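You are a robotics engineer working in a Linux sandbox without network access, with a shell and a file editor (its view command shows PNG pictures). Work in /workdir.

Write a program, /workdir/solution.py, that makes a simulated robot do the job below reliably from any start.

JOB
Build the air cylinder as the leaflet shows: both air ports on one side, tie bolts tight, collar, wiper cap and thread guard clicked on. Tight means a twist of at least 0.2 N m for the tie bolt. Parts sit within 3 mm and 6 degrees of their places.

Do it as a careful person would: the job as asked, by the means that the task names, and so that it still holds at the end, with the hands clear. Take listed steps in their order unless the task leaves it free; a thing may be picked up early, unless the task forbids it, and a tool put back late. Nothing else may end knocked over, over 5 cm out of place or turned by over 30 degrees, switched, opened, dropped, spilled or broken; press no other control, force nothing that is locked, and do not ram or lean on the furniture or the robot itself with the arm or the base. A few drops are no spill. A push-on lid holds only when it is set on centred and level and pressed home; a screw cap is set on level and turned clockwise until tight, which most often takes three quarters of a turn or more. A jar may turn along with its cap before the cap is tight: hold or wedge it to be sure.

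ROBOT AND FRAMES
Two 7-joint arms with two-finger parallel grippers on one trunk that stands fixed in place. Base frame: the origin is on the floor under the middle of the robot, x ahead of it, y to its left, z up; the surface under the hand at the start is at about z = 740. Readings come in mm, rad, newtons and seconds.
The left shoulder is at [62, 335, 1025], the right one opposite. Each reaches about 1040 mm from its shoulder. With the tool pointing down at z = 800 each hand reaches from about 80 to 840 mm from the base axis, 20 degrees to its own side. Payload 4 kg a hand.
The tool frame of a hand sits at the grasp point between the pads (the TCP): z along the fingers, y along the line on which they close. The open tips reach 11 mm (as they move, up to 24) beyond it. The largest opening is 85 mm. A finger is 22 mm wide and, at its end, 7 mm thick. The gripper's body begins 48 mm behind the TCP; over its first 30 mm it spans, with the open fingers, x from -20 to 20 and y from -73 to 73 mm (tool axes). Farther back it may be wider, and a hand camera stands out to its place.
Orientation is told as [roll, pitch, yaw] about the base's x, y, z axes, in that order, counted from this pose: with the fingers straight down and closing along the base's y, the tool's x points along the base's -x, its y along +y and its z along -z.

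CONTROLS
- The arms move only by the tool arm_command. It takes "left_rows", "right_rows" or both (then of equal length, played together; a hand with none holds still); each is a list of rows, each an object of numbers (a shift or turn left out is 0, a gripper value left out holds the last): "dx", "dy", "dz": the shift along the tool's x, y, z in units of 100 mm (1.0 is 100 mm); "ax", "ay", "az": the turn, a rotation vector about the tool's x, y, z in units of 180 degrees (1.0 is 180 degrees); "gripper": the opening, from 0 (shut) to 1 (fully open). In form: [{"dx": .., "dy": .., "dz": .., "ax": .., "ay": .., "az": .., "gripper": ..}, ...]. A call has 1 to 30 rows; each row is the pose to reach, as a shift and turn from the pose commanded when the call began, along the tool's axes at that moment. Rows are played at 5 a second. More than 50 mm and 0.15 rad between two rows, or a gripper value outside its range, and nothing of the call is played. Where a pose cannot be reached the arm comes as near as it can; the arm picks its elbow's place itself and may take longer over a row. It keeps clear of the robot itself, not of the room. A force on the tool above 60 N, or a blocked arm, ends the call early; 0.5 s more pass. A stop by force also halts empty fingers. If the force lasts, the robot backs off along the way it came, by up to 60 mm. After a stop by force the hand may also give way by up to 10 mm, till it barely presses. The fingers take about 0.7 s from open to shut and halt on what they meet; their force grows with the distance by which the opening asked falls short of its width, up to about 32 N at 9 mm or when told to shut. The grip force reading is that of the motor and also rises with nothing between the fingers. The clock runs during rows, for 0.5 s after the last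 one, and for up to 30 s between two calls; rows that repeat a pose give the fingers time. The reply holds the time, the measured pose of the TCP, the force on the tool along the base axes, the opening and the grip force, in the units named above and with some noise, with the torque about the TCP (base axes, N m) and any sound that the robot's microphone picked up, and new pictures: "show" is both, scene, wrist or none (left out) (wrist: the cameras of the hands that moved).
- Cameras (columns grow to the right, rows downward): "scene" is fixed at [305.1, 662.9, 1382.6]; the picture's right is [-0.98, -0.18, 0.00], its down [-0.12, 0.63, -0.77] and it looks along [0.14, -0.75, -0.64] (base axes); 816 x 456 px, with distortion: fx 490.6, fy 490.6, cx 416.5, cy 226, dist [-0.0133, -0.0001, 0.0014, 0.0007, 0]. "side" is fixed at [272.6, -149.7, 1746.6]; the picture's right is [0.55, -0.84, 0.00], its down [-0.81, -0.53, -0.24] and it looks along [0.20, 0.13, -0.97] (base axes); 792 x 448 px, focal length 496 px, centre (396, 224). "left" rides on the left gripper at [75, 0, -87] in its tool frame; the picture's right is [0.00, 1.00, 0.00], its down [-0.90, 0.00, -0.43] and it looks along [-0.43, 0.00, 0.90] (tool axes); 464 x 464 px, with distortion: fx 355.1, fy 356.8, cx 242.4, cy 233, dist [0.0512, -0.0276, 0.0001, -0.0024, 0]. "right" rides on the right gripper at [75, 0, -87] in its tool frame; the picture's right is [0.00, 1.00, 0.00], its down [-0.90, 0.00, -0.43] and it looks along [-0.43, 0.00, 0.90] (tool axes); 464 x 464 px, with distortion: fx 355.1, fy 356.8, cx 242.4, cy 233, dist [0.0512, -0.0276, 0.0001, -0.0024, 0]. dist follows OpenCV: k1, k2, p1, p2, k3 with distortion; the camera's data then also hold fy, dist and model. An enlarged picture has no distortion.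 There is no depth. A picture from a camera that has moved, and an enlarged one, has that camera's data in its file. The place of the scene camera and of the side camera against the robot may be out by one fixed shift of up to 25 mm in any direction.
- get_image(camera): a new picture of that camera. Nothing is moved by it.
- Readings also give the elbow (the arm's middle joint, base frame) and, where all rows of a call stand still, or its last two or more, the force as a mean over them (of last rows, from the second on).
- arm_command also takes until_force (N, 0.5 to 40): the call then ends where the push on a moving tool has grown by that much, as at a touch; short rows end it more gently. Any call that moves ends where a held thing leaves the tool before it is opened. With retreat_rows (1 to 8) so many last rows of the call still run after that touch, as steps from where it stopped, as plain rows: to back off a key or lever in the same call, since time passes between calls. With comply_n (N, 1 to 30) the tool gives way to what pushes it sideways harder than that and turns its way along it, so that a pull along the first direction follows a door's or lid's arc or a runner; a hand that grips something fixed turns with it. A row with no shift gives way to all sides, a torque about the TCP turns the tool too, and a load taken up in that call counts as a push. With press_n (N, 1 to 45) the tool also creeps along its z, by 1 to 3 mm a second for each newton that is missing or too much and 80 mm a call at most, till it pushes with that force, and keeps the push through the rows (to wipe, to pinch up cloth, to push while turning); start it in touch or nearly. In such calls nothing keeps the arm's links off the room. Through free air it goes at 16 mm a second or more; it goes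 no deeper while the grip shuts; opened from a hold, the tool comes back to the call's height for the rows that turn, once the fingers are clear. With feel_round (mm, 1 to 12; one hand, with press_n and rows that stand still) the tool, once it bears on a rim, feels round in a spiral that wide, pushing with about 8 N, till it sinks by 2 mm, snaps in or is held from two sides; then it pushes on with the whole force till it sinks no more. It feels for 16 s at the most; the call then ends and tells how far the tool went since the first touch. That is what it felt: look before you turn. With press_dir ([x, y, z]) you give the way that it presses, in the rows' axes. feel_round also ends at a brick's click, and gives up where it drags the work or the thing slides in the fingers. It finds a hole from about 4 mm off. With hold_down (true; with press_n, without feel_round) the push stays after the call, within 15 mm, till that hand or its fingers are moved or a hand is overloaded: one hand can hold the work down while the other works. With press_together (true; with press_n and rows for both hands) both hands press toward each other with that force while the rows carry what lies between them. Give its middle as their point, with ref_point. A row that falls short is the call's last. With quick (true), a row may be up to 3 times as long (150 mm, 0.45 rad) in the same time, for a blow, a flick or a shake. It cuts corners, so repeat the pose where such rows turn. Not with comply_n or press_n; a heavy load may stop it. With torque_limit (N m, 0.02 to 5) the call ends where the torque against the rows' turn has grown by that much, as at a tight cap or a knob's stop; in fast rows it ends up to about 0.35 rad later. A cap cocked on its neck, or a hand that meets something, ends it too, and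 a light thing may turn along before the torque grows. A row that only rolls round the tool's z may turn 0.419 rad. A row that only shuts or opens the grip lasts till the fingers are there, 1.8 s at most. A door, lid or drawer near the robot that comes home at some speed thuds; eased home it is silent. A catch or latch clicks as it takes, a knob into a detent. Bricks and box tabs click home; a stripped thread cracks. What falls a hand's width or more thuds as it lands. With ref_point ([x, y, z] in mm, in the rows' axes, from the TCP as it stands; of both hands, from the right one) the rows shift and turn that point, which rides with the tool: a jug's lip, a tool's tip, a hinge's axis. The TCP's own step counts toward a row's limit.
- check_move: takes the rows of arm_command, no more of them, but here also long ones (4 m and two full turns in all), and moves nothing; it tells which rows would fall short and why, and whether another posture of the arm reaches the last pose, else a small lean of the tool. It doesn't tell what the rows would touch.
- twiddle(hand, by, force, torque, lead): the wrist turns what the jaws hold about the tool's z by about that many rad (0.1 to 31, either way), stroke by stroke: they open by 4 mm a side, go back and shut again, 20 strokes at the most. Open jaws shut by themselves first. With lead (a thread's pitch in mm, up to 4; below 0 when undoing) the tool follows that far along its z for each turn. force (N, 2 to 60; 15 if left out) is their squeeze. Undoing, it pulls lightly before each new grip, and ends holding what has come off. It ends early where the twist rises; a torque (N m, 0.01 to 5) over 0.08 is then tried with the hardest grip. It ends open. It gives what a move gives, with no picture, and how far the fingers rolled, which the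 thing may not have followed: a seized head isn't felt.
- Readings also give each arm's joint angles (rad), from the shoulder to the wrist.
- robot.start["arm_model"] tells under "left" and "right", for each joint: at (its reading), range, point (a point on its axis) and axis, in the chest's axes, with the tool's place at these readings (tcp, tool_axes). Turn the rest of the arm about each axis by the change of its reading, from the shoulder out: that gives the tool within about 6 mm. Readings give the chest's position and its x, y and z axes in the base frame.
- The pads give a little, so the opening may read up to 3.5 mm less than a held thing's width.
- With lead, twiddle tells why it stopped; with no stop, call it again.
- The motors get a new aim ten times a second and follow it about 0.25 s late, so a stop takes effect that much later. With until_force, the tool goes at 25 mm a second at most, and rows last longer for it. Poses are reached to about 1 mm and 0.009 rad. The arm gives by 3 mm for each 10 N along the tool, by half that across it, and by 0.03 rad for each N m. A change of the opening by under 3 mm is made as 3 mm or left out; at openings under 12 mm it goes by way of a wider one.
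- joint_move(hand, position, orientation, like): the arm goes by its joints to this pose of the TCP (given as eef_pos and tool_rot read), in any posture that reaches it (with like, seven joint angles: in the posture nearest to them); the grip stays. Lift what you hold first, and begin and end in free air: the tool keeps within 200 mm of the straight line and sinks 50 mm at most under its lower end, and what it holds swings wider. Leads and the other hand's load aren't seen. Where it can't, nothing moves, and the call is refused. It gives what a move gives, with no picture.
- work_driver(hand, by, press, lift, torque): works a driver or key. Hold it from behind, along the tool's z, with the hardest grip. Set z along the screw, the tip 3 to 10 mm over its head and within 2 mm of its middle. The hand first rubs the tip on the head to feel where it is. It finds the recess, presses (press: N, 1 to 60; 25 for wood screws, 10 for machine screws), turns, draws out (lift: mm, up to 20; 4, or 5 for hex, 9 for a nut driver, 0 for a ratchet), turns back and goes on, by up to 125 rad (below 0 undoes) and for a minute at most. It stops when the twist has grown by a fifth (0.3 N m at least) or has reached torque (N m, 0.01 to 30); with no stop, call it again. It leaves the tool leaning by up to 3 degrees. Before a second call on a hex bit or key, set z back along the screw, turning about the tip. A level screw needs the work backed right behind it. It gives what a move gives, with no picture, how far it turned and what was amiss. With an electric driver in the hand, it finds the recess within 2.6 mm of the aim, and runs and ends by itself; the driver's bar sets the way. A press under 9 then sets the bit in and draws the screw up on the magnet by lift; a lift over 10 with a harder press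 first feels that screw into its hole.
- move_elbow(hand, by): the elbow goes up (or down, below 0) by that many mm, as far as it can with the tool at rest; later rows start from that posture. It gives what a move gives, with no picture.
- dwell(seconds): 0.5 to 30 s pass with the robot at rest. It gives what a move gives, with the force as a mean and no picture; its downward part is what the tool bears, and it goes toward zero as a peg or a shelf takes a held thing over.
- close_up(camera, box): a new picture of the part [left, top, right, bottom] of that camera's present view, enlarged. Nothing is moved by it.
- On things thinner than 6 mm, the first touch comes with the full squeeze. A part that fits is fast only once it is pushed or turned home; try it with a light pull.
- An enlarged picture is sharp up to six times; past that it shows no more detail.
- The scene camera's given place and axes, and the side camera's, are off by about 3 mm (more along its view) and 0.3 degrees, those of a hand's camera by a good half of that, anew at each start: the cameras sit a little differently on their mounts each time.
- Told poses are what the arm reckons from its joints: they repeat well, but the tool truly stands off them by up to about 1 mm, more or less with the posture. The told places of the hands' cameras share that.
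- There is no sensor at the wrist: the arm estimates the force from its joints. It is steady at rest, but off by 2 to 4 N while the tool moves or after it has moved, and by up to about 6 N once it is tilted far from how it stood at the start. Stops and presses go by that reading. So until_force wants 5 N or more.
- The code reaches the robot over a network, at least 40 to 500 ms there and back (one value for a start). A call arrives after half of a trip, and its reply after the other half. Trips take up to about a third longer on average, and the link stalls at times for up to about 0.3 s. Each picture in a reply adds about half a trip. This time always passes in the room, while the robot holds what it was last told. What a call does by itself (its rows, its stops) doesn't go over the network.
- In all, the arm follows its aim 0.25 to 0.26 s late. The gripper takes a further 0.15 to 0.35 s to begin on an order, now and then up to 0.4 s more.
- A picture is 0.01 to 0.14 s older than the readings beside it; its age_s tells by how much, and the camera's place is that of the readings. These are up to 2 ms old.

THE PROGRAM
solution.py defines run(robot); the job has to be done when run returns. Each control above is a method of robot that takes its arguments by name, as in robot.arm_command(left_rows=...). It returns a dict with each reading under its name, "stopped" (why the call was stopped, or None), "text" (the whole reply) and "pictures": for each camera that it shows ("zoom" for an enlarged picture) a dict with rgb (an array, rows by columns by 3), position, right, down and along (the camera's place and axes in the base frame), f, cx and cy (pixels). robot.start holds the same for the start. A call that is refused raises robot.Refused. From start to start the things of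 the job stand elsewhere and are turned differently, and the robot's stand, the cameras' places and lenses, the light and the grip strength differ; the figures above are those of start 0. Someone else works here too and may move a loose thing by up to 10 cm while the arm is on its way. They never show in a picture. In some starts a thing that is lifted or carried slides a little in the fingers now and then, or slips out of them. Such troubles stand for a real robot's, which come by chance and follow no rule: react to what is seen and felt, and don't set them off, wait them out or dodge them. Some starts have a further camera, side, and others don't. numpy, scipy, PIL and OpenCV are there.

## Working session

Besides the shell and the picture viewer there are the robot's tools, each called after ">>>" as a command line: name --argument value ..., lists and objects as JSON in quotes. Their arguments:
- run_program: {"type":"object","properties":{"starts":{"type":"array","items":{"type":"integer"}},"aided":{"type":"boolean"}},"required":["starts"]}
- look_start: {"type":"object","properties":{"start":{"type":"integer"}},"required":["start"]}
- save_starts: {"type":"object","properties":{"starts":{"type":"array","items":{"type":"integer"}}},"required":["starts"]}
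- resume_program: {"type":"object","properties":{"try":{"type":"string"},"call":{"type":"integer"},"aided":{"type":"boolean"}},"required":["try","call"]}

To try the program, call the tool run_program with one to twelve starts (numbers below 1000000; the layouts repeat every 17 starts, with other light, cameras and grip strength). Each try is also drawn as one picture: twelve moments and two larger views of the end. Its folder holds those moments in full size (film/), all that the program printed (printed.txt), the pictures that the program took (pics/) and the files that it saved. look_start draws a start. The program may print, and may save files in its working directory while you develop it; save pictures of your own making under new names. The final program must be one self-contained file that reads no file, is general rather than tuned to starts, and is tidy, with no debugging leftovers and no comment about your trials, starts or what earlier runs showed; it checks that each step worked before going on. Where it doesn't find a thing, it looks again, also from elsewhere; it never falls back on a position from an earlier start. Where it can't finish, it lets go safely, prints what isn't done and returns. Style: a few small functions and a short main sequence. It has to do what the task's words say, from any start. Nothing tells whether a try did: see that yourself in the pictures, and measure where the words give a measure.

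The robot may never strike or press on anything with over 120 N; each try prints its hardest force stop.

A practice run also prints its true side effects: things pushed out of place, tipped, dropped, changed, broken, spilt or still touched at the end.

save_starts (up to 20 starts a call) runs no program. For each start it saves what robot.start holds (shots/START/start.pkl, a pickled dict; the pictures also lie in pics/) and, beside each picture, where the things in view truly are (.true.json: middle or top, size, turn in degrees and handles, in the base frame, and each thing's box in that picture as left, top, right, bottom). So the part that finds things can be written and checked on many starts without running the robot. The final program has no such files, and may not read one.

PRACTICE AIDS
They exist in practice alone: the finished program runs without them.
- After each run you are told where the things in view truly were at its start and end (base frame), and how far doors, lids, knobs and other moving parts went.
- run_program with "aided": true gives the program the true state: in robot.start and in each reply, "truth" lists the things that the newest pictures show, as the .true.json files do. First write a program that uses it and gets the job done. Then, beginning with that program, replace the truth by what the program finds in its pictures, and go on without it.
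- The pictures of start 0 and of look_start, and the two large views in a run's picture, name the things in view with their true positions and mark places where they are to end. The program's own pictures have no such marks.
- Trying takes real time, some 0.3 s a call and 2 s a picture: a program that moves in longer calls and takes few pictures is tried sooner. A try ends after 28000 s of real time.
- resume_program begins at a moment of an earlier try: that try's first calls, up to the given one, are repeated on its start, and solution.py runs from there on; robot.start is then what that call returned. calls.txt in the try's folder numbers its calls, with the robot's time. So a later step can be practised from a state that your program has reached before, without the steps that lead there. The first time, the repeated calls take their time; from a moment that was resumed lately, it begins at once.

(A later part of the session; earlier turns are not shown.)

View /workdir/m1.png

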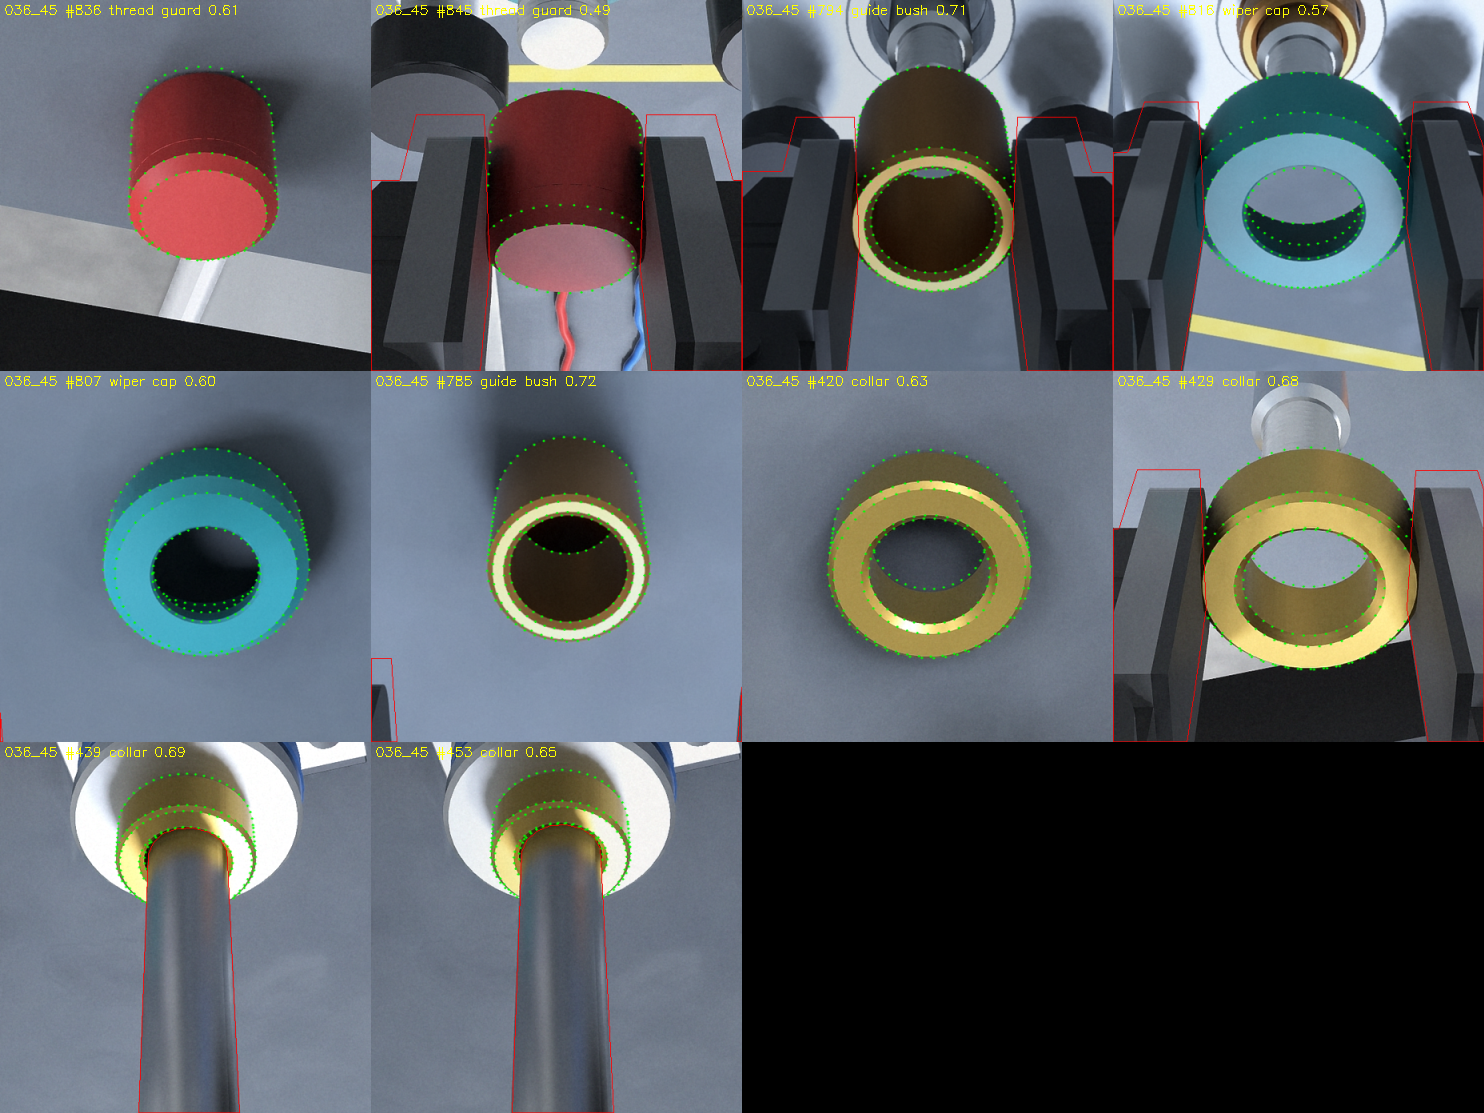

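```bash
cd /workdir; ls; wc -l src/*.py; cat src/a_geometry.py src/b_view.py
```

```text
ba.py
ba2.py
benches.pkl
build.py
calL0.npy
cand.pkl
core.py
dev.py
dv.py
ed.py
exp1.py
exp2.py
exp3.py
exp3_full.py
exp4.py
exp5.py
exp_common.py
fitlib.py
lay.py
lg.sh
m1.png
m2.png
meas.py
mont.py
ol.py
pics
runs
sf.py
shots
slides.py
slips.py
solution.py
src
src_bak1
start0
t1.py
t10.py
t11.py
t12.py
t13.py
t14.py
t15.py
t2.py
t3.py
t4.py
t5.py
t6.py
t7.py
t8.py
t9.py
vt.py
x1.py
x2.py
xlib.py
  205 src/a_geometry.py
  155 src/b_view.py
  157 src/c_find.py
  173 src/d_bench.py
  174 src/e_arm.py
  191 src/f_plan.py
  232 src/g_moves.py
  209 src/h_job.py
 1496 total
"""Assembles the air cylinder of the leaflet with two arms and their hand cameras.

Parts are found and measured by fitting their known outlines to the pictures. Grasps and paths
are chosen against a height map of the bench. Lengths are in mm, angles in rad; a pose is a
point and a rotation matrix, and the point of a part is the middle of its underside.
"""
from dataclasses import dataclass, replace
from functools import lru_cache
from itertools import product

import cv2
import numpy as np
from scipy.optimize import least_squares
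from scipy.spatial.transform import Rotation

TABLE = 740.0
LEVEL = np.eye(3)
UP = np.array([0.0, 0.0, 1.0])
DOWN = np.diag([-1.0, 1.0, -1.0])


class Trouble(Exception):
    """A step did not work out."""


# ---------------------------------------------------------------- geometry

def turn(vector):
    return Rotation.from_rotvec(vector).as_matrix()


def rz(angle):
    c, s = np.cos(angle), np.sin(angle)
    return np.array([[c, -s, 0], [s, c, 0], [0, 0, 1]])


def ry(angle):
    c, s = np.cos(angle), np.sin(angle)
    return np.array([[c, 0, s], [0, 1, 0], [-s, 0, c]])


def tool(yaw, lean=0.0):
    """Fingers down, leaning about their closing line so that the camera comes lower."""
    return rz(yaw) @ ry(-lean) @ DOWN


def unit(v):
    return v / (np.linalg.norm(v, axis=-1, keepdims=True) + 1e-9)


def gap(a, b):
    """Distance as seen from above."""
    return np.linalg.norm((np.asarray(a) - b)[..., :2], axis=-1)


def heading(Q):
    return np.arctan2(Q[1, 0], Q[0, 0])


def tilt(Q):
    return np.arccos(np.clip(Q[2, 2], -1, 1))


def along(axis):
    """A frame with this z axis and a level y axis."""
    return rz(np.arctan2(axis[1], axis[0])) @ ry(np.arccos(np.clip(unit(axis)[2], -1, 1)))


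def circle(r, z=0.0, n=16):
    a = np.linspace(0, 2 * np.pi, n, endpoint=False)
    return np.c_[r * np.cos(a), r * np.sin(a), np.full(n, z)]


def drum(r, low, high):
    return np.vstack([circle(r, low), circle(r, high)])


def box(xs, ys, zs, step=np.inf):
    """Corners of a box, or points about `step` apart on its faces."""
    axes = [np.linspace(a, b, max(2, int(np.ceil(abs(b - a) / step)) + 1)) for a, b in (xs, ys, zs)]
    P = np.array(list(product(*axes)))
    return P[((P == P.min(0)) | (P == P.max(0))).any(1)]


# ---------------------------------------------------------------- the parts

class Shape:
    """A turned profile (radius, height), on a square plate with four bolt holes if `plate` is its top."""

    def __init__(self, profile, face, colour, hulls=None, plate=None, light=(-0.5, 9)):
        self.profile, self.plate = np.array(profile, float), plate
        self.radius, self.height = self.profile.max(0)
        self.face, self.colour, self.light = face, colour, light
        self.hulls = hulls or [drum(self.radius, 0, self.height)]
        self.extent = max(gap(h, 0).max() for h in self.hulls)
        section = np.zeros((int(self.height * 10) + 3, int(self.radius * 10) + 3), np.uint8)
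        cv2.fillPoly(section, [np.round(self.profile * 10).astype(np.int32)], 1)
        self.section = cv2.erode(section, np.ones((3, 3)))

    def edges(self, eye):
        """Points and tangents of the edges that are seen from `eye`, in the part's own frame."""
        curves = []

        def hoop(r, z, middle=(0, 0, 0)):
            P = circle(r, z, int(16 + 2.5 * r))
            curves.append((P + middle, unit(np.cross(UP, P))))

        def line(a, b):
            steps = np.linspace(0, 1, int(np.linalg.norm(b - a) / 2) + 3)[1:-1, None]
            curves.append((a + steps * (b - a), 0 * steps + unit(b - a)))

        for (r, z), (r2, z2) in zip(self.profile, np.roll(self.profile, -1, 0)):
            if r > 0 and (self.plate is None or z >= self.plate):
                hoop(r, z)
            if r == r2 and z2 > z + 2 and gap(eye, 0) > r > 0:
                for side in (-1, 1):
                    Q = rz(np.arctan2(eye[1], eye[0]) + side * np.arccos(r / gap(eye, 0)))
                    line(Q @ [r, 0, z], Q @ [r, 0, z2])
        for k in range(4 if self.plate else 0):
            Q = rz(k * np.pi / 2)
            line(Q @ [39.8, -39.8, self.plate], Q @ [39.8, 39.8, self.plate])
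            hoop(4.7, self.plate, Q @ HOLE)
            hoop(3.2, self.plate - 1.5, Q @ HOLE)
        P, T = map(np.vstack, zip(*curves))
        steps = np.geomspace(0.4, max(self.height, 2 * self.radius), 50)[:, None]
        X = P[:, None] + unit(eye - P)[:, None] * steps
        i, j = np.round(X[..., 2] * 10).astype(int), np.round(gap(X, 0) * 10).astype(int)
        inside = (i >= 0) & (i < self.section.shape[0]) & (j < self.section.shape[1])
        seen = ~(self.section[i * inside, j * inside] * inside).any(1)
        return P[seen], T[seen]


def ring(outer, bore, height, colour, bevel=1.0, bore_bevel=1.0, **looks):
    a, b, c, d = bore / 2, outer / 2, bore_bevel, bevel
    profile = [(a + c, 0), (b - d, 0), (b, d), (b, height - d), (b - d, height), (a + c, height), (a, height - c), (a, c)]
    return Shape(profile, (a, b, height - 0.5), colour, **looks)


HOLE = np.array([30.0, 30.0, 0.0])
METAL = (0.02, -0.03)
KNOB = Shape([(0, 133), (7.2, 133), (7.2, 147), (12.65, 147), (12.65, 159.1), (11.45, 160.2), (0, 160.2)], (0, 11.4, 160), METAL,
             hulls=[drum(12.7, 133, 160.2)], light=(-9, 0.3))
# face: inner radius, outer radius and height of what shows from above; colour: log red/green, log blue/green;
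# light: the range of its log brightness against the bench.
SHAPES = {
    'base': Shape([(0, 34), (24.6, 34), (24.6, 38.8), (23.4, 40), (12, 40), (12, 44), (11, 45), (9.7, 45), (8.5, 43.8),
                   (8.5, 21), (0, 21)], (26, 38, 34), METAL, plate=34,
                  hulls=[box((-40, 40), (-60, 60), (0, 10), 12), box((-40, 40), (-40, 40), (0, 34)), drum(25, 34, 40),
                         drum(12, 40, 45), box((40, 56), (-8, 8), (12, 30))]),
    'barrel seal': ring(57, 50, 4, (0.29, 0.42), 0.9, 1.1),
    'bumper ring': ring(40, 25, 8, (0.32, -0.65)),
    'piston rod': Shape([(0, 0), (7, 0), (8, 1), (8, 24), (24, 24), (24, 28.5), (23.5, 29), (12, 29), (12, 64), (10.5, 65.5),
                         (8, 65.5), (8, 159.5), (5.8, 161), (5.8, 175), (4.8, 176), (0, 176)], (13, 24, 28), METAL,
                        hulls=[drum(24, 24, 29), drum(12, 0, 65), drum(8, 65, 160), drum(6, 160, 176)]),
    'piston seal': Shape([(13.5, 0), (24, 0), (24.4, 0.8), (23, 4.5), (24.4, 8.2), (24, 9), (16.8, 7), (15, 9), (13.5, 9),
                          (12.5, 8), (12.5, 1)], (12.5, 24.4, 8.5), (-0.44, 0.37)),
    'guide ring': ring(48.8, 25, 10, METAL, 0.9),
    'magnet ring': ring(47, 25, 8, (0.29, -0.16), light=(-0.7, 0.35)),
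    'piston disc': ring(48.3, 16.8, 8, METAL, 1.1),
    'collar': ring(28, 16.7, 12, (0.17, -0.56), 0.8),
    'barrel': ring(57, 50, 96, METAL, 0.2, 1.4),
    'stepped seal': Shape([(20.5, 0), (23, 0), (24.5, 1.5), (24.5, 6), (28.5, 6), (28.5, 8.5), (28, 9), (21.5, 9), (20.5, 8)],
                          (20.5, 28.5, 8.5), (-0.57, -0.37)),
    'head': Shape([(16.9, 26), (16.9, 37.7), (16.6, 38), (12.8, 38), (12, 37.2), (12, 18), (8.5, 18), (8.5, 0), (16.9, 0)],
                  (19, 38, 26), METAL, plate=26,
                  hulls=[box((-40, 40), (-40, 40), (0, 26), 12), drum(17, 26, 38), box((40, 56), (-8, 8), (6, 24))]),
    'tie bolt': Shape([(0, 0), (2.5, 0), (3, 0.5), (3, 16), (3, 133), *KNOB.profile[1:]], KNOB.face, METAL,
                      hulls=[drum(3, 0, 133), *KNOB.hulls], light=(-9, -0.1)),
    'guide bush': ring(23.2, 16.8, 26, (0.26, -0.4), 0.8, 0.8),
    'wiper cap': Shape([(15.5, 0), (16.2, 0.7), (16.2, 11), (14.2, 13), (8.4, 13), (8.4, 10), (13, 10), (13, 0)],
                       (8.4, 16, 12), (-0.65, -0.02)),
    'thread guard': Shape([(0, 0), (9.5, 0), (9.5, 16.5), (8, 18), (0, 18)], (0, 9.4, 16.5), (0.9, 0.0)),
}


@dataclass(eq=False)
class Part:
    """A part and its pose; the x axis of the base and of the head points to the air port."""
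    name: str
    at: np.ndarray
    Q: np.ndarray

    @property
    def shape(self):
        return SHAPES[self.name]

    @property
    def gauge(self):
        """The shape by which it is measured; of a standing bolt little shows but the knob."""
        return KNOB if self.name == 'tie bolt' and tilt(self.Q) < 0.2 else self.shape

    def point(self, local):
        return self.at + np.asarray(local, float) @ self.Q.T

    def solids(self):
        return [self.point(hull) for hull in self.shape.hulls]

    def raised(self, height):
        return Part(self.name, self.at + height * UP, self.Q)

    def showpiece(self):
        """Points round that portion of the part by which it is measured."""
        if self.shape.plate:
            return self.point(box((-40, 40), (-40, 40), (self.shape.plate, self.shape.height)))
        return self.point(np.vstack(self.gauge.hulls))


# ---------------------------------------------------------------- pictures

def edge_field(image, blur):
    """Edge strength (0 to 1) with the direction of the edge's normal as a doubled complex angle."""
    soft = cv2.GaussianBlur(image, (0, 0), blur)
    g = cv2.Sobel(soft, -1, 1, 0) + 1j * cv2.Sobel(soft, -1, 0, 1)
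    return (g * g).sum(2) / (np.linalg.norm(g, axis=2) + 20) ** 2


class View:
    """A picture with its camera.

    `hidden` marks the pixels that nearer things cover; `layers` are the pictures whose edges count.
    """

    def __init__(self, picture, correction=np.zeros(6), grey=None):
        self.told = picture
        axes = np.array([picture['right'], picture['down'], picture['along']]).T
        self.eye = picture['position'] + axes @ correction[:3]
        self.axes = axes @ turn(correction[3:] / 100)
        self.focal = np.array([picture['f'], picture.get('fy', picture['f'])])
        self.centre = np.array([picture['cx'], picture['cy']])
        self.dist = np.array(picture.get('dist', np.zeros(5)), float)
        self.rgb = picture['rgb'].astype(np.float32)
        self.soft = cv2.GaussianBlur(self.rgb, (0, 0), 0.8)
        self.hidden = np.zeros(self.rgb.shape[:2], np.uint8)
        self.grey = np.log(np.median(self.rgb[:len(self.rgb) * 2 // 3:4, ::4], (0, 1)) + 10) if grey is None else grey
        self.layers, self.fields, self.plans = [self.rgb], {}, {}

    def field(self, blur):
        if blur not in self.fields:
            self.fields[blur] = np.mean([edge_field(layer, blur) for layer in self.layers], 0)
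        return self.fields[blur]

    def depth(self, P):
        return (P - self.eye) @ self.axes[:, 2]

    def project(self, P):
        d = (P - self.eye) @ self.axes
        x, y = np.moveaxis(np.clip(d[..., :2] / np.maximum(d[..., 2:], 1), -1.5, 1.5), -1, 0)
        k1, k2, p1, p2 = self.dist[:4]
        r2 = x * x + y * y
        s = 1 + k1 * r2 + k2 * r2 * r2 + 2 * p1 * y + 2 * p2 * x
        return np.stack([x * s + p2 * r2, y * s + p1 * r2], -1) * self.focal + self.centre

    def ray(self, uv):
        xy = cv2.undistortPoints(((np.reshape(uv, (-1, 1, 2)) - self.centre) / self.focal), np.eye(3), self.dist)[:, 0]
        return unit(np.c_[xy, np.ones(len(xy))] @ self.axes.T)

    def hide(self, solids):
        for solid in solids:
            solid = solid[self.depth(solid) > 10]
            if len(solid) > 2:
                cv2.fillConvexPoly(self.hidden, cv2.convexHull(self.project(solid).astype(np.int32)), 1)
        return self

    def hide_hand(self, solids):
        """Hides the pads, and what is black where the rest of the hand may be."""
        light = np.log(self.soft + 10).max(2) - self.grey.max()
        self.hide(solids[4:]).hidden &= cv2.dilate((light < -0.55).astype(np.uint8), np.ones((9, 9)))
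        return self.hide(solids[:4])

    def sample(self, image, uv, blank=0):
        """The image's nearest pixels; `blank` outside the picture and where it is hidden."""
        u, v = np.moveaxis(np.rint(uv).astype(int), -1, 0)
        height, width = self.hidden.shape
        cu, cv = u.clip(2, width - 3), v.clip(2, height - 3)
        return np.where((cu == u) & (cv == v) & (self.hidden[cv, cu] == 0), image[cv, cu], blank)

    def shows(self, P):
        return self.sample(self.hidden, self.project(P), 1) == 0

    def colours(self, P):
        """Log red/green, log blue/green and log brightness at the visible points, against the picture's median."""
        u, v = np.rint(self.project(P[self.shows(P)])).astype(int).T
        c = np.log(self.rgb[v, u] + 10) - self.grey
        return np.c_[c[:, 0] - c[:, 1], c[:, 2] - c[:, 1], c.max(1)] if len(c) else np.zeros((1, 3))

    def plan(self, height, area, pixel):
        """The edge field of a level plane over `area` (x range, y range), as seen from straight above."""
        if height not in self.plans:
            x, y = np.meshgrid(np.arange(*area[0], pixel), np.arange(*area[1], pixel))
            uv = self.project(np.dstack([x, y, np.full(x.shape, height)])).astype(np.float32)
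            self.plans = {height: (x, y, uv, edge_field(cv2.remap(self.rgb, uv[..., 0], uv[..., 1], cv2.INTER_LINEAR), 0.8))}
        return self.plans[height]

    def outline(self, shape, at, Q):
        """The visible edge points of a shape, with their pixels and their normals in the picture."""
        P, T = shape.edges(np.linalg.solve(Q, self.eye - at))
        P, T = at + P @ Q.T, T @ Q.T
        P, T = P[self.shows(P)], T[self.shows(P)]
        uv = self.project(P)
        return P, uv, unit(self.project(P + 0.1 * T) - uv)[:, ::-1] * [-1, 1]

    def search(self, shape, at, Q, reach, pivot=np.inf):
        """The best level shift of an outline within `reach`, and its score. A pivot height stays put."""
        P, uv, normal = self.outline(shape, at, Q)
        if len(P) < 20:
            return at, 0.0
        scale = self.focal[0] / self.depth(P).mean()
        step = max(0.3, 0.7 / scale, reach / 25)
        ticks = np.arange(-reach, reach + step / 2, step)
        shifts = np.stack(np.meshgrid(ticks, ticks), -1).reshape(-1, 2)
        share = 1 - (P - at) @ Q[:, 2:] / pivot
        moves = np.stack([self.project(P + share * way) - uv for way in LEVEL[:2]])
        edges = self.sample(self.field(round(max(0.7, 0.8 * step * scale), 1)), uv + np.tensordot(shifts, moves, 1))
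        scores = (edges * (normal @ [1, -1j]) ** 2).real.mean(1)
        return at + [*shifts[scores.argmax()], 0], scores.max()

    def pull(self, uv, normal, spread):
        """How far along their normals the nearest edges lie from these pixels, and how clear they are."""
        d = np.arange(-np.ceil(3 * spread) - 1, np.ceil(3 * spread) + 1.1, 0.5)
        X = (uv[:, None] + normal[:, None] * d[:, None]).astype(np.float32)
        strips = cv2.remap(self.soft, X[..., 0], X[..., 1], cv2.INTER_LINEAR, borderMode=cv2.BORDER_REPLICATE)
        slope = np.linalg.norm(np.gradient(strips, d, axis=1), axis=2)
        bell = np.exp(-0.5 * (d / spread) ** 2)
        weight = slope * slope / (slope + 6) * bell + 1e-9
        return weight @ d / weight.sum(1), weight.sum(1) / (weight.sum(1) + 2 * bell.sum())

    def fit(self, shape, at, Q, reach, play, deep=0, frame=LEVEL):
        """The pose near a guess, also up to `deep` along the line of sight, and its score."""
        sight, fits = unit(at + Q[:, 2] * shape.face[2] - self.eye), []
        for d in np.arange(-deep, deep + 1, 1.5):
            pose = self.search(shape, at + sight * d, Q, reach)[0], Q
            for spreads in ((6, 5, 4, 3, 3, 2), (2, 2, 1.5, 1.5, 1, 1, 1)):
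                pose = refine([self], shape, *pose, play, spreads, frame)
            fits.append((*pose, self.search(shape, *pose, 0)[1]))
        return max(fits, key=lambda t: t[2])

    def in_sight(self, part):
        """The share of a part's edges that the picture can show."""
        return self.shows(part.point(part.gauge.edges((self.eye - part.at) @ part.Q)[0])).mean()


def refine(views, shape, at, Q, play, spreads, frame=LEVEL):
    """Settles an outline on the edges of the views. `play` is the expected error along the frame's axes and about them."""
    outlines = [(view, *view.outline(shape, at, Q)) for view in views]
    outlines = [(view, P, normal) for view, P, _, normal in outlines if len(P) >= 20]
    if not outlines:
        return at, Q
    x, stiffness, middle = np.zeros(6), (np.array(play) + 1e-6) ** -2.0, outlines[0][1].mean(0)
    for spread in spreads:
        A, b = np.diag(stiffness), -x * stiffness
        for view, P, normal in outlines:
            arms = (P - middle) @ turn(frame @ x[3:]).T
            P = middle + frame @ x[:3] + arms
            uv = view.project(P)
            offset, weight = view.pull(uv, normal, spread)
            ways = [*frame.T, *(np.cross(axis, arms) for axis in frame.T)]
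            J = np.array([((view.project(P + way / 1000) - uv) * normal).sum(1) * 1000 for way in ways])
            A, b = A + J * weight / 4 @ J.T, b + J * weight / 4 @ offset * 1.5
        x += np.linalg.solve(A, b)
    return middle + frame @ x[:3] + turn(frame @ x[3:]) @ (at - middle), turn(frame @ x[3:]) @ Q
```

```bash
cd /workdir; cat src/c_find.py src/d_bench.py
```

```text
# ---------------------------------------------------------------- finding parts

def colour_match(view, part):
    """The share of the part's upper face that has the right colour and is evenly bright."""
    inner, outer, height = part.gauge.face
    radii = inner + min(2, (outer - inner) / 2), (inner + outer) / 2
    seen, wanted = view.colours(part.point(np.vstack([circle(r, height, 24) for r in radii]))), np.array(part.shape.colour)
    hue = 1 / (1 + (gap(seen, [*wanted, 0]) / (0.12 + 0.35 * np.linalg.norm(wanted))) ** 4)
    light = np.median(seen[:, 2])
    plausible = part.gauge.light[0] < light < part.gauge.light[1]
    return plausible * np.mean(hue / (1 + ((seen[:, 2] - light) / 0.55) ** 4))


def judge(view, part, reach):
    """How well the view shows the part within `reach` of this place (0 to 1), and the part moved there."""
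    at, score = view.search(part.gauge, part.at, part.Q, reach)
    part = Part(part.name, at, part.Q)
    return score * colour_match(view, part) * np.sqrt(view.in_sight(part)), part


def best_sight(views, part, reach):
    return max((judge(view, part, reach) for view in views), key=lambda t: t[0])


def face_port(view, part):
    """Turns a base or a head by quarter turns so that its x axis points to the brass and blue air port."""
    def evidence(Q):
        nut, collet = (view.colours(part.at + box((x, x + 3), (-4, 4), (z, z + 3), 2) @ Q.T) @ [1, -1, 0]
                       for x, z in ((43, part.shape.plate - 10), (51, part.shape.plate - 10)))
        return np.percentile(nut, 80) - np.percentile(collet, 20)
    part.Q = max((part.Q @ rz(k * np.pi / 2) for k in range(4)), key=evidence)
    return evidence(part.Q)


def dark_bore(view, part):
    """Near 1 for the through bore of the head, near 0 for the shallow socket of the base."""
    darkest = np.percentile(view.colours(part.point(np.vstack([circle(r, 25) for r in (2, 5, 8)])))[:, 2], 10)
    return 1 / (1 + np.exp((darkest + 0.75) / 0.1))


@lru_cache(None)
def stencils(name, pixel):
    """The outline of a part's upper face as kernels for an edge field, one for each heading worth trying."""
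    shape = SHAPES[name]
    if shape.plate:
        P, T = shape.edges(1000 * UP)
        P, T = P[gap(P, 0) > 30], T[gap(P, 0) > 30]
    else:
        P = np.vstack([circle(r, 0, 90) for r in shape.face[:2] if r > 0])
        T = unit(np.cross(UP, P))
    half, kernels = int(gap(P, 0).max() / pixel) + 2, []
    for yaw in np.radians(np.arange(0, 90, 5) if shape.plate else [0]):
        kernel = np.zeros((2 * half + 1,) * 2, complex)
        i, j, _ = (np.rint(P @ rz(yaw).T / pixel).astype(int).clip(-half, half) + half).T
        np.add.at(kernel, (j, i), -(T @ rz(yaw).T @ [1, 1j, 0]) ** 2 / len(P))
        kernels.append((yaw, kernel))
    return kernels


def upright_candidates(view, name, floor, area, most=4, pixel=1.25):
    """Places in `area` (x range, y range) where the part may stand at height `floor`, with their scores."""
    shape = SHAPES[name]
    area = tuple((max(low, middle - 320), min(high, middle + 320)) for (low, high), middle in zip(area, view.eye))
    if any(high - low < 60 for low, high in area):
        return []
    x, y, uv, field = view.plan(4 * round((floor + shape.face[2]) / 4), area, pixel)
    field = field * (view.sample(view.hidden, uv, 1) == 0)
    yaws, kernels = zip(*stencils(name, pixel))
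    maps = np.array([cv2.filter2D(field.real, -1, k.real) + cv2.filter2D(field.imag, -1, k.imag) for k in kernels])
    best, found = maps.max(0), []
    for _ in range(5 * most):
        j, i = np.unravel_index(best.argmax(), best.shape)
        if best[j, i] < 0.05 or len(found) == most:
            break
        cv2.circle(best, (i, j), int(0.6 * shape.face[1] / pixel), -1, -1)
        part = Part(name, np.array([x[j, i], y[j, i], floor]), rz(yaws[maps[:, j, i].argmax()]))
        if colour_match(view, part) > 0.2:
            score, part = judge(view, part, 2)
            if shape.plate:
                score *= np.clip(face_port(view, part), 0.5, 1)
            if shape.plate and floor == TABLE:
                score *= 1 - 0.6 * abs(dark_bore(view, part) - (name == 'head'))
            found.append((score, part))
    return found


def walls(shape):
    """The straight stretches of a profile, as radius, lower end and upper end."""
    return [(r, z, z2) for (r, z), (r2, z2) in zip(shape.profile, shape.profile[1:]) if r == r2 and z2 > z + 2]


def long_evidence(view, shape, at, axis):
    """For many places and axes of a long part: how well the edges show its flanks and its rims."""
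    flanks = np.array([(side * r, z) for r, a, b in walls(shape) for z in np.arange(a + 2, b, 5) for side in (-1, 1)])
    rims = np.array([(side * r, z) for r, a, b in walls(shape) for z in (a, b) for side in (-1, 1)])
    across = unit(np.cross(axis, at - view.eye))
    course = (unit(view.project(at + shape.height * axis) - view.project(at)) @ [1, -1j]) ** 2
    edges = [view.sample(view.field(1.0), view.project(at[:, None] + P[:, :1] * way[:, None] + P[:, 1:] * axis[:, None])).sum(1)
             for P, way in ((flanks, across), (rims, np.cross(axis, across)))]
    return ((edges[1] - edges[0]) * course).real


def fallen_guesses(view, shape):
    """For each straight edge in the picture: the places and axes in which a long part on the table fits it best."""
    shaft, low, high = max(walls(shape), key=lambda wall: wall[2] - wall[1])
    segments, guesses = cv2.createLineSegmentDetector().detect(view.rgb.mean(2).astype(np.uint8))[0], []
    for ends in [] if segments is None else segments.reshape(-1, 2, 2).astype(float):
        first, last = view.ray(ends)
        sight, across = unit(first + last), unit(np.cross(first, last))
        length = np.linalg.norm(last - first) * (view.eye[2] - TABLE) / max(-sight[2], 0.1)
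        if not 0.3 * (high - low) < length < 1.6 * shape.height or view.sample(view.hidden, ends.mean(0), 1):
            continue
        angle = np.radians(np.arange(0, 360, 3))[:, None]
        axes = np.cos(angle) * sight + np.sin(angle) * unit(last - first)
        axes = axes[(axes[:, 2] > -0.4) & (abs(axes @ sight) < 0.9)]
        lift = (np.outer(gap(axes, 0), shape.profile[:, 0]) - np.outer(axes[:, 2], shape.profile[:, 1])).max(1)
        k, station, offset = np.array(list(product(range(len(axes)), np.arange(low, high, 3), np.linspace(-shaft, shaft, 5)))).T
        axis, lift = axes[k.astype(int)], lift[k.astype(int)]
        at = view.eye + offset[:, None] * across - station[:, None] * axis
        at += sight * ((TABLE + lift - at[:, 2]) / sight[2])[:, None]
        scores = long_evidence(view, shape, at, axis)
        best = np.argsort(-scores)[:500]
        guesses.append((scores.max(), at[best], axis[best]))
    return sorted(guesses, key=lambda t: -t[0])[:8]


def fallen_candidates(views, name):
    """Poses in which a long part may lie or lean on the table, with their scores over all views that show them."""
    shape, guesses, found = SHAPES[name], [], []
    for _, at, axis in [guess for view in views for guess in fallen_guesses(view, shape)]:
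        scores = sum(long_evidence(view, shape, at, axis) for view in views)
        guesses.append((scores.max(), at[scores.argmax()], along(axis[scores.argmax()])))
    for _, at, Q in sorted(guesses, key=lambda t: -t[0])[:12]:
        part = Part(name, *refine(views, shape, at, Q, (3, 3, 2, 0.05, 0.05, 0.05), (3, 2, 2, 1.5, 1.5, 1, 1)))
        shares = np.array([view.in_sight(part) for view in views])
        found.append((sum(judge(view, part, 2)[0] for view in views) / (np.sqrt(shares).sum() + 0.3), part))
    return found


def locate(views, corners, around, reach):
    """The level pose of a fixture, near `around`, in which its outline through `corners` fits the views best."""
    sides = [np.linspace(a, b, int(np.linalg.norm(b - a) / 14) + 3) for a, b in zip(corners, np.roll(corners, -1, 0))]
    P, T = np.vstack([side[1:-1] for side in sides]), np.vstack([unit(side[2:] - side[1:-1]) for side in sides])
    at, yaw = np.array(around, float), 0.0
    for reach, step, sweep, blur in ((reach, 6, 0.2, 3.0), (12, 1.5, 0.04, 1.0)):
        ticks = np.arange(-reach, reach + 1, step)
        places, yaws = at + list(product(ticks, ticks, [0])), yaw + np.linspace(-sweep, sweep, 9)
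        scores = np.zeros((len(yaws), len(places)))
        for (k, angle), view in product(enumerate(yaws), views):
            X = P @ rz(angle).T
            tangent = unit(view.project(at + X + T @ rz(angle).T) - view.project(at + X)) @ [1, -1j]
            scores[k] -= (view.sample(view.field(blur), view.project(places[:, None] + X)) * tangent ** 2).real.mean(1)
        k, i = np.unravel_index(scores.argmax(), scores.shape)
        at, yaw = places[i], yaws[k]
    return at, rz(yaw), scores.max()


# ---------------------------------------------------------------- the bench

MARGINS = (-2, 0, 2, 4, 8, 14, 24)
CROWDING = np.array([np.inf, 16, 8, 4, 2, 0.8, 0.3, 0])  # cost by the number of margins that are kept
RACK_TOP = np.array([(-25, -43, 42), (25, -43, 42), (25, -267, 42), (-25, -267, 42)], float)
LEAFLET_FACE = np.array([(0, -210, 1), (0, 210, 1), (145, 210, 251), (145, -210, 251)], float)
RAILS = 13.7  # the barrel seal is laid out on two rails of this height
# Distinct colours come first, so that the grey parts are looked for among fewer things.
PLAIN_FIRST = ('barrel seal', 'stepped seal', 'piston seal', 'piston seal', 'bumper ring', 'wiper cap', 'thread guard',
               'collar', 'magnet ring', 'guide bush', 'head', 'base', 'piston disc', 'guide ring', 'barrel', 'piston rod',
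               *['tie bolt'] * 4)
LONG = ('piston rod', 'barrel', 'tie bolt', 'guide bush')


class Relief:
    """Height maps of what stands on the bench, widened by each of the margins."""
    CORNER, CELL = np.array([0, -750]), 2.0

    def __init__(self, solids):
        top = np.full((750, 600), TABLE, np.float32)
        for solid in sorted(solids, key=lambda s: s[:, 2].max()):
            cells = np.rint((solid[:, :2] - self.CORNER) / self.CELL).astype(np.int32)
            cv2.fillConvexPoly(top, cv2.convexHull(cells), float(solid[:, 2].max()))
        self.maps = [(cv2.erode if m < 0 else cv2.dilate)(top, cv2.getStructuringElement(cv2.MORPH_ELLIPSE, (abs(m) + 1,) * 2))
                     for m in MARGINS]

    def cells(self, P):
        i, j = np.moveaxis(np.rint((P[..., :2] - self.CORNER) / self.CELL).astype(int), -1, 0)
        return j.clip(0, 749) * 600 + i.clip(0, 599)

    def room(self, P):
        """The level distance from each point to the nearest thing."""
        return self.CELL * cv2.distanceTransform((self.maps[1] <= TABLE).astype(np.uint8), cv2.DIST_L2, 5).take(self.cells(P))

    def rises(self, P, slack=np.inf):
        """For each margin: how far each set of points has to go up to keep it. `slack` caps the margin below."""
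        cells = self.cells(P)
        return np.array([(top.take(cells) + np.minimum(m, slack) - P[..., 2]).max(-1) for m, top in zip(MARGINS, self.maps)])

    def crowding(self, P, slack=np.inf):
        return CROWDING[(self.rises(P, slack) <= 0.01).sum(0)]


class Bench:
    """What stands where: the furniture, the loose parts, and the cylinder as far as it is built."""

    def __init__(self):
        self.rack = self.leaflet = None
        self.loose, self.built = [], []

    @property
    def base(self):
        return self.built[0]

    def add(self, part):
        (self.built if part.name == 'base' else self.loose).append(part)

    def remove(self, part):
        self.loose, self.built = ([p for p in parts if p is not part] for parts in (self.loose, self.built))

    def on_rack(self, P):
        return self.rack[0] + np.asarray(P, float) @ self.rack[1].T

    def racked(self, views):
        """The bolts that stand in the rack."""
        slots = [Part('tie bolt', self.on_rack((0, -71 - 56 * k, 5.5)), self.rack[1]) for k in range(4)]
        return [bolt for score, bolt in (best_sight(views, slot, 5) for slot in slots) if score > 0.25]

    def fixtures(self):
        at, Q = self.leaflet
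        slabs = [at + box((x - 2, 280 - 0.8 * x), (-212, 212), (0, 1.75 * (x + 10))) @ Q.T for x in range(0, 150, 10)]
        return slabs + [self.on_rack(box((-26, 26), ys, (0, top))) for ys, top in (((-267, -43), 42), ((-345, -267), 26))]

    def surroundings(self):
        """The stand of the barrel seal, the two walls, and the work place beyond the tape."""
        return [self.on_rack(box(*spans)) for spans in (
            ((-26, 26), (-43, 38), (0, RAILS - 1)), ((-900, 500), (-800, -457), (0, 900)), ((335, 600), (-800, 900), (0, 900)),
            ((-320, 335), (460, 900), (0, 80)), ((80, 335), (460, 900), (0, 300)))]

    def solids(self, without=()):
        return self.fixtures() + [s for part in self.loose + self.built if part not in without for s in part.solids()]

    def relief(self, without=()):
        return Relief(self.solids(without) + self.surroundings() if self.rack else [])

    def beside(self, point):
        """The solids other than those that stand round this point."""
        return self.solids([part for part in self.loose + self.built if gap(part.at, point) < 10])

    def flush_with(self, goal):
        """The built parts that the fingers come down on by design when they set a part on the cylinder."""
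        on_cylinder = self.built and gap(goal.at, self.base.at) < 45
        return [part for part in self.built if on_cylinder and part.name not in ('piston rod', 'tie bolt')]

    def in_front_of(self, part, height):
        """What may cover a view from above onto the part at this height."""
        return [np.maximum(s, [-np.inf, -np.inf, height]) for s in self.solids([part]) if s[:, 2].max() > height + 1]

    def area(self):
        corners = self.on_rack([(-345, -470, 0), (335, 450, 0)])
        return tuple(zip(*corners[:, :2]))

    def free_places(self):
        return self.on_rack(list(product(range(-280, 200, 12), range(-390, 340, 12), [0])))

    def shift_cylinder(self, anchor, at, Q):
        """Takes the built parts along to where one of them has been seen."""
        spin, old = rz(heading(Q @ anchor.Q.T)), anchor.at.copy()
        for part in self.built:
            part.at, part.Q = np.append(at[:2], old[2]) + spin @ (part.at - old), spin @ part.Q

    def anchor(self):
        """The square part that is on top of the cylinder, by which it is located."""
        return [part for part in self.built if part.shape.plate][-1]

    def find_fixtures(self, views):
        at, Q, score = locate(views, RACK_TOP, (650, -90, TABLE), 240)
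        if score < 0.8:
            raise Trouble('the bolt rack is not in sight')
        self.rack = at, Q
        self.leaflet = locate(views, LEAFLET_FACE, self.on_rack((100, 165, 0)), 90)[:2]

    def find(self, views, name):
        found = [c for view in views * (name != 'tie bolt') for c in upright_candidates(view, name, TABLE, self.area())
                 if gap(c[1].at, self.rack[0]) > 35]
        if name == 'barrel seal':
            found += [c for view in views for c in upright_candidates(view, name, TABLE + RAILS, self.area())
                      if gap(c[1].at, self.rack[0]) < 25]
        if name in LONG and max((score for score, _ in found), default=0) < 0.45:
            found += [(score + 0.15, part) for score, part in fallen_candidates(views, name)]
        score, part = max(found, key=lambda t: t[0], default=(0, None))
        return part if score > 0.4 else None

    def follow_cylinder(self, views):
        """Looks for the cylinder if it does not stand where it stood."""
        anchor = self.anchor()
        if best_sight(views, anchor, 4)[0] < 0.3:
            found = [c for view in views for c in upright_candidates(view, anchor.name, anchor.at[2], self.area())]
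            score, seen = max((c for c in found if gap(c[1].at, anchor.at) < 130), key=lambda t: t[0], default=(0, None))
            if score > 0.3:
                self.shift_cylinder(anchor, seen.at, seen.Q)

    def update(self, views, afresh):
        """Confirms the known parts, and looks for the others. Returns the names of those that are not found."""
        def hide(solids):
            for view in views:
                view.hide(solids)

        if self.rack is None:
            self.find_fixtures(views)
        hide(self.fixtures()[:-2])
        if self.built:
            self.follow_cylinder(views)
        known, doubtful, self.loose = self.loose, [], self.racked(views)
        for part in [part for part in known if part.gauge is not KNOB and not afresh]:
            score, moved = best_sight(views, part, 4)
            (self.loose if score > 0.4 else doubtful).append(moved if score > 0.4 else part)
        wanted, missing = list(PLAIN_FIRST), []
        for part in self.loose + self.built:
            hide(part.solids())
            wanted.remove(part.name)
        for name in wanted:
            if name != 'barrel seal':
                hide(self.fixtures()[-2:] + self.surroundings()[:1])
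            part = self.find(views, name) or next((p for p in doubtful if p.name == name and p not in self.loose), None)
            if part is None:
                missing.append(name)
            else:
                self.add(part)
                hide(part.solids())
        return missing
```

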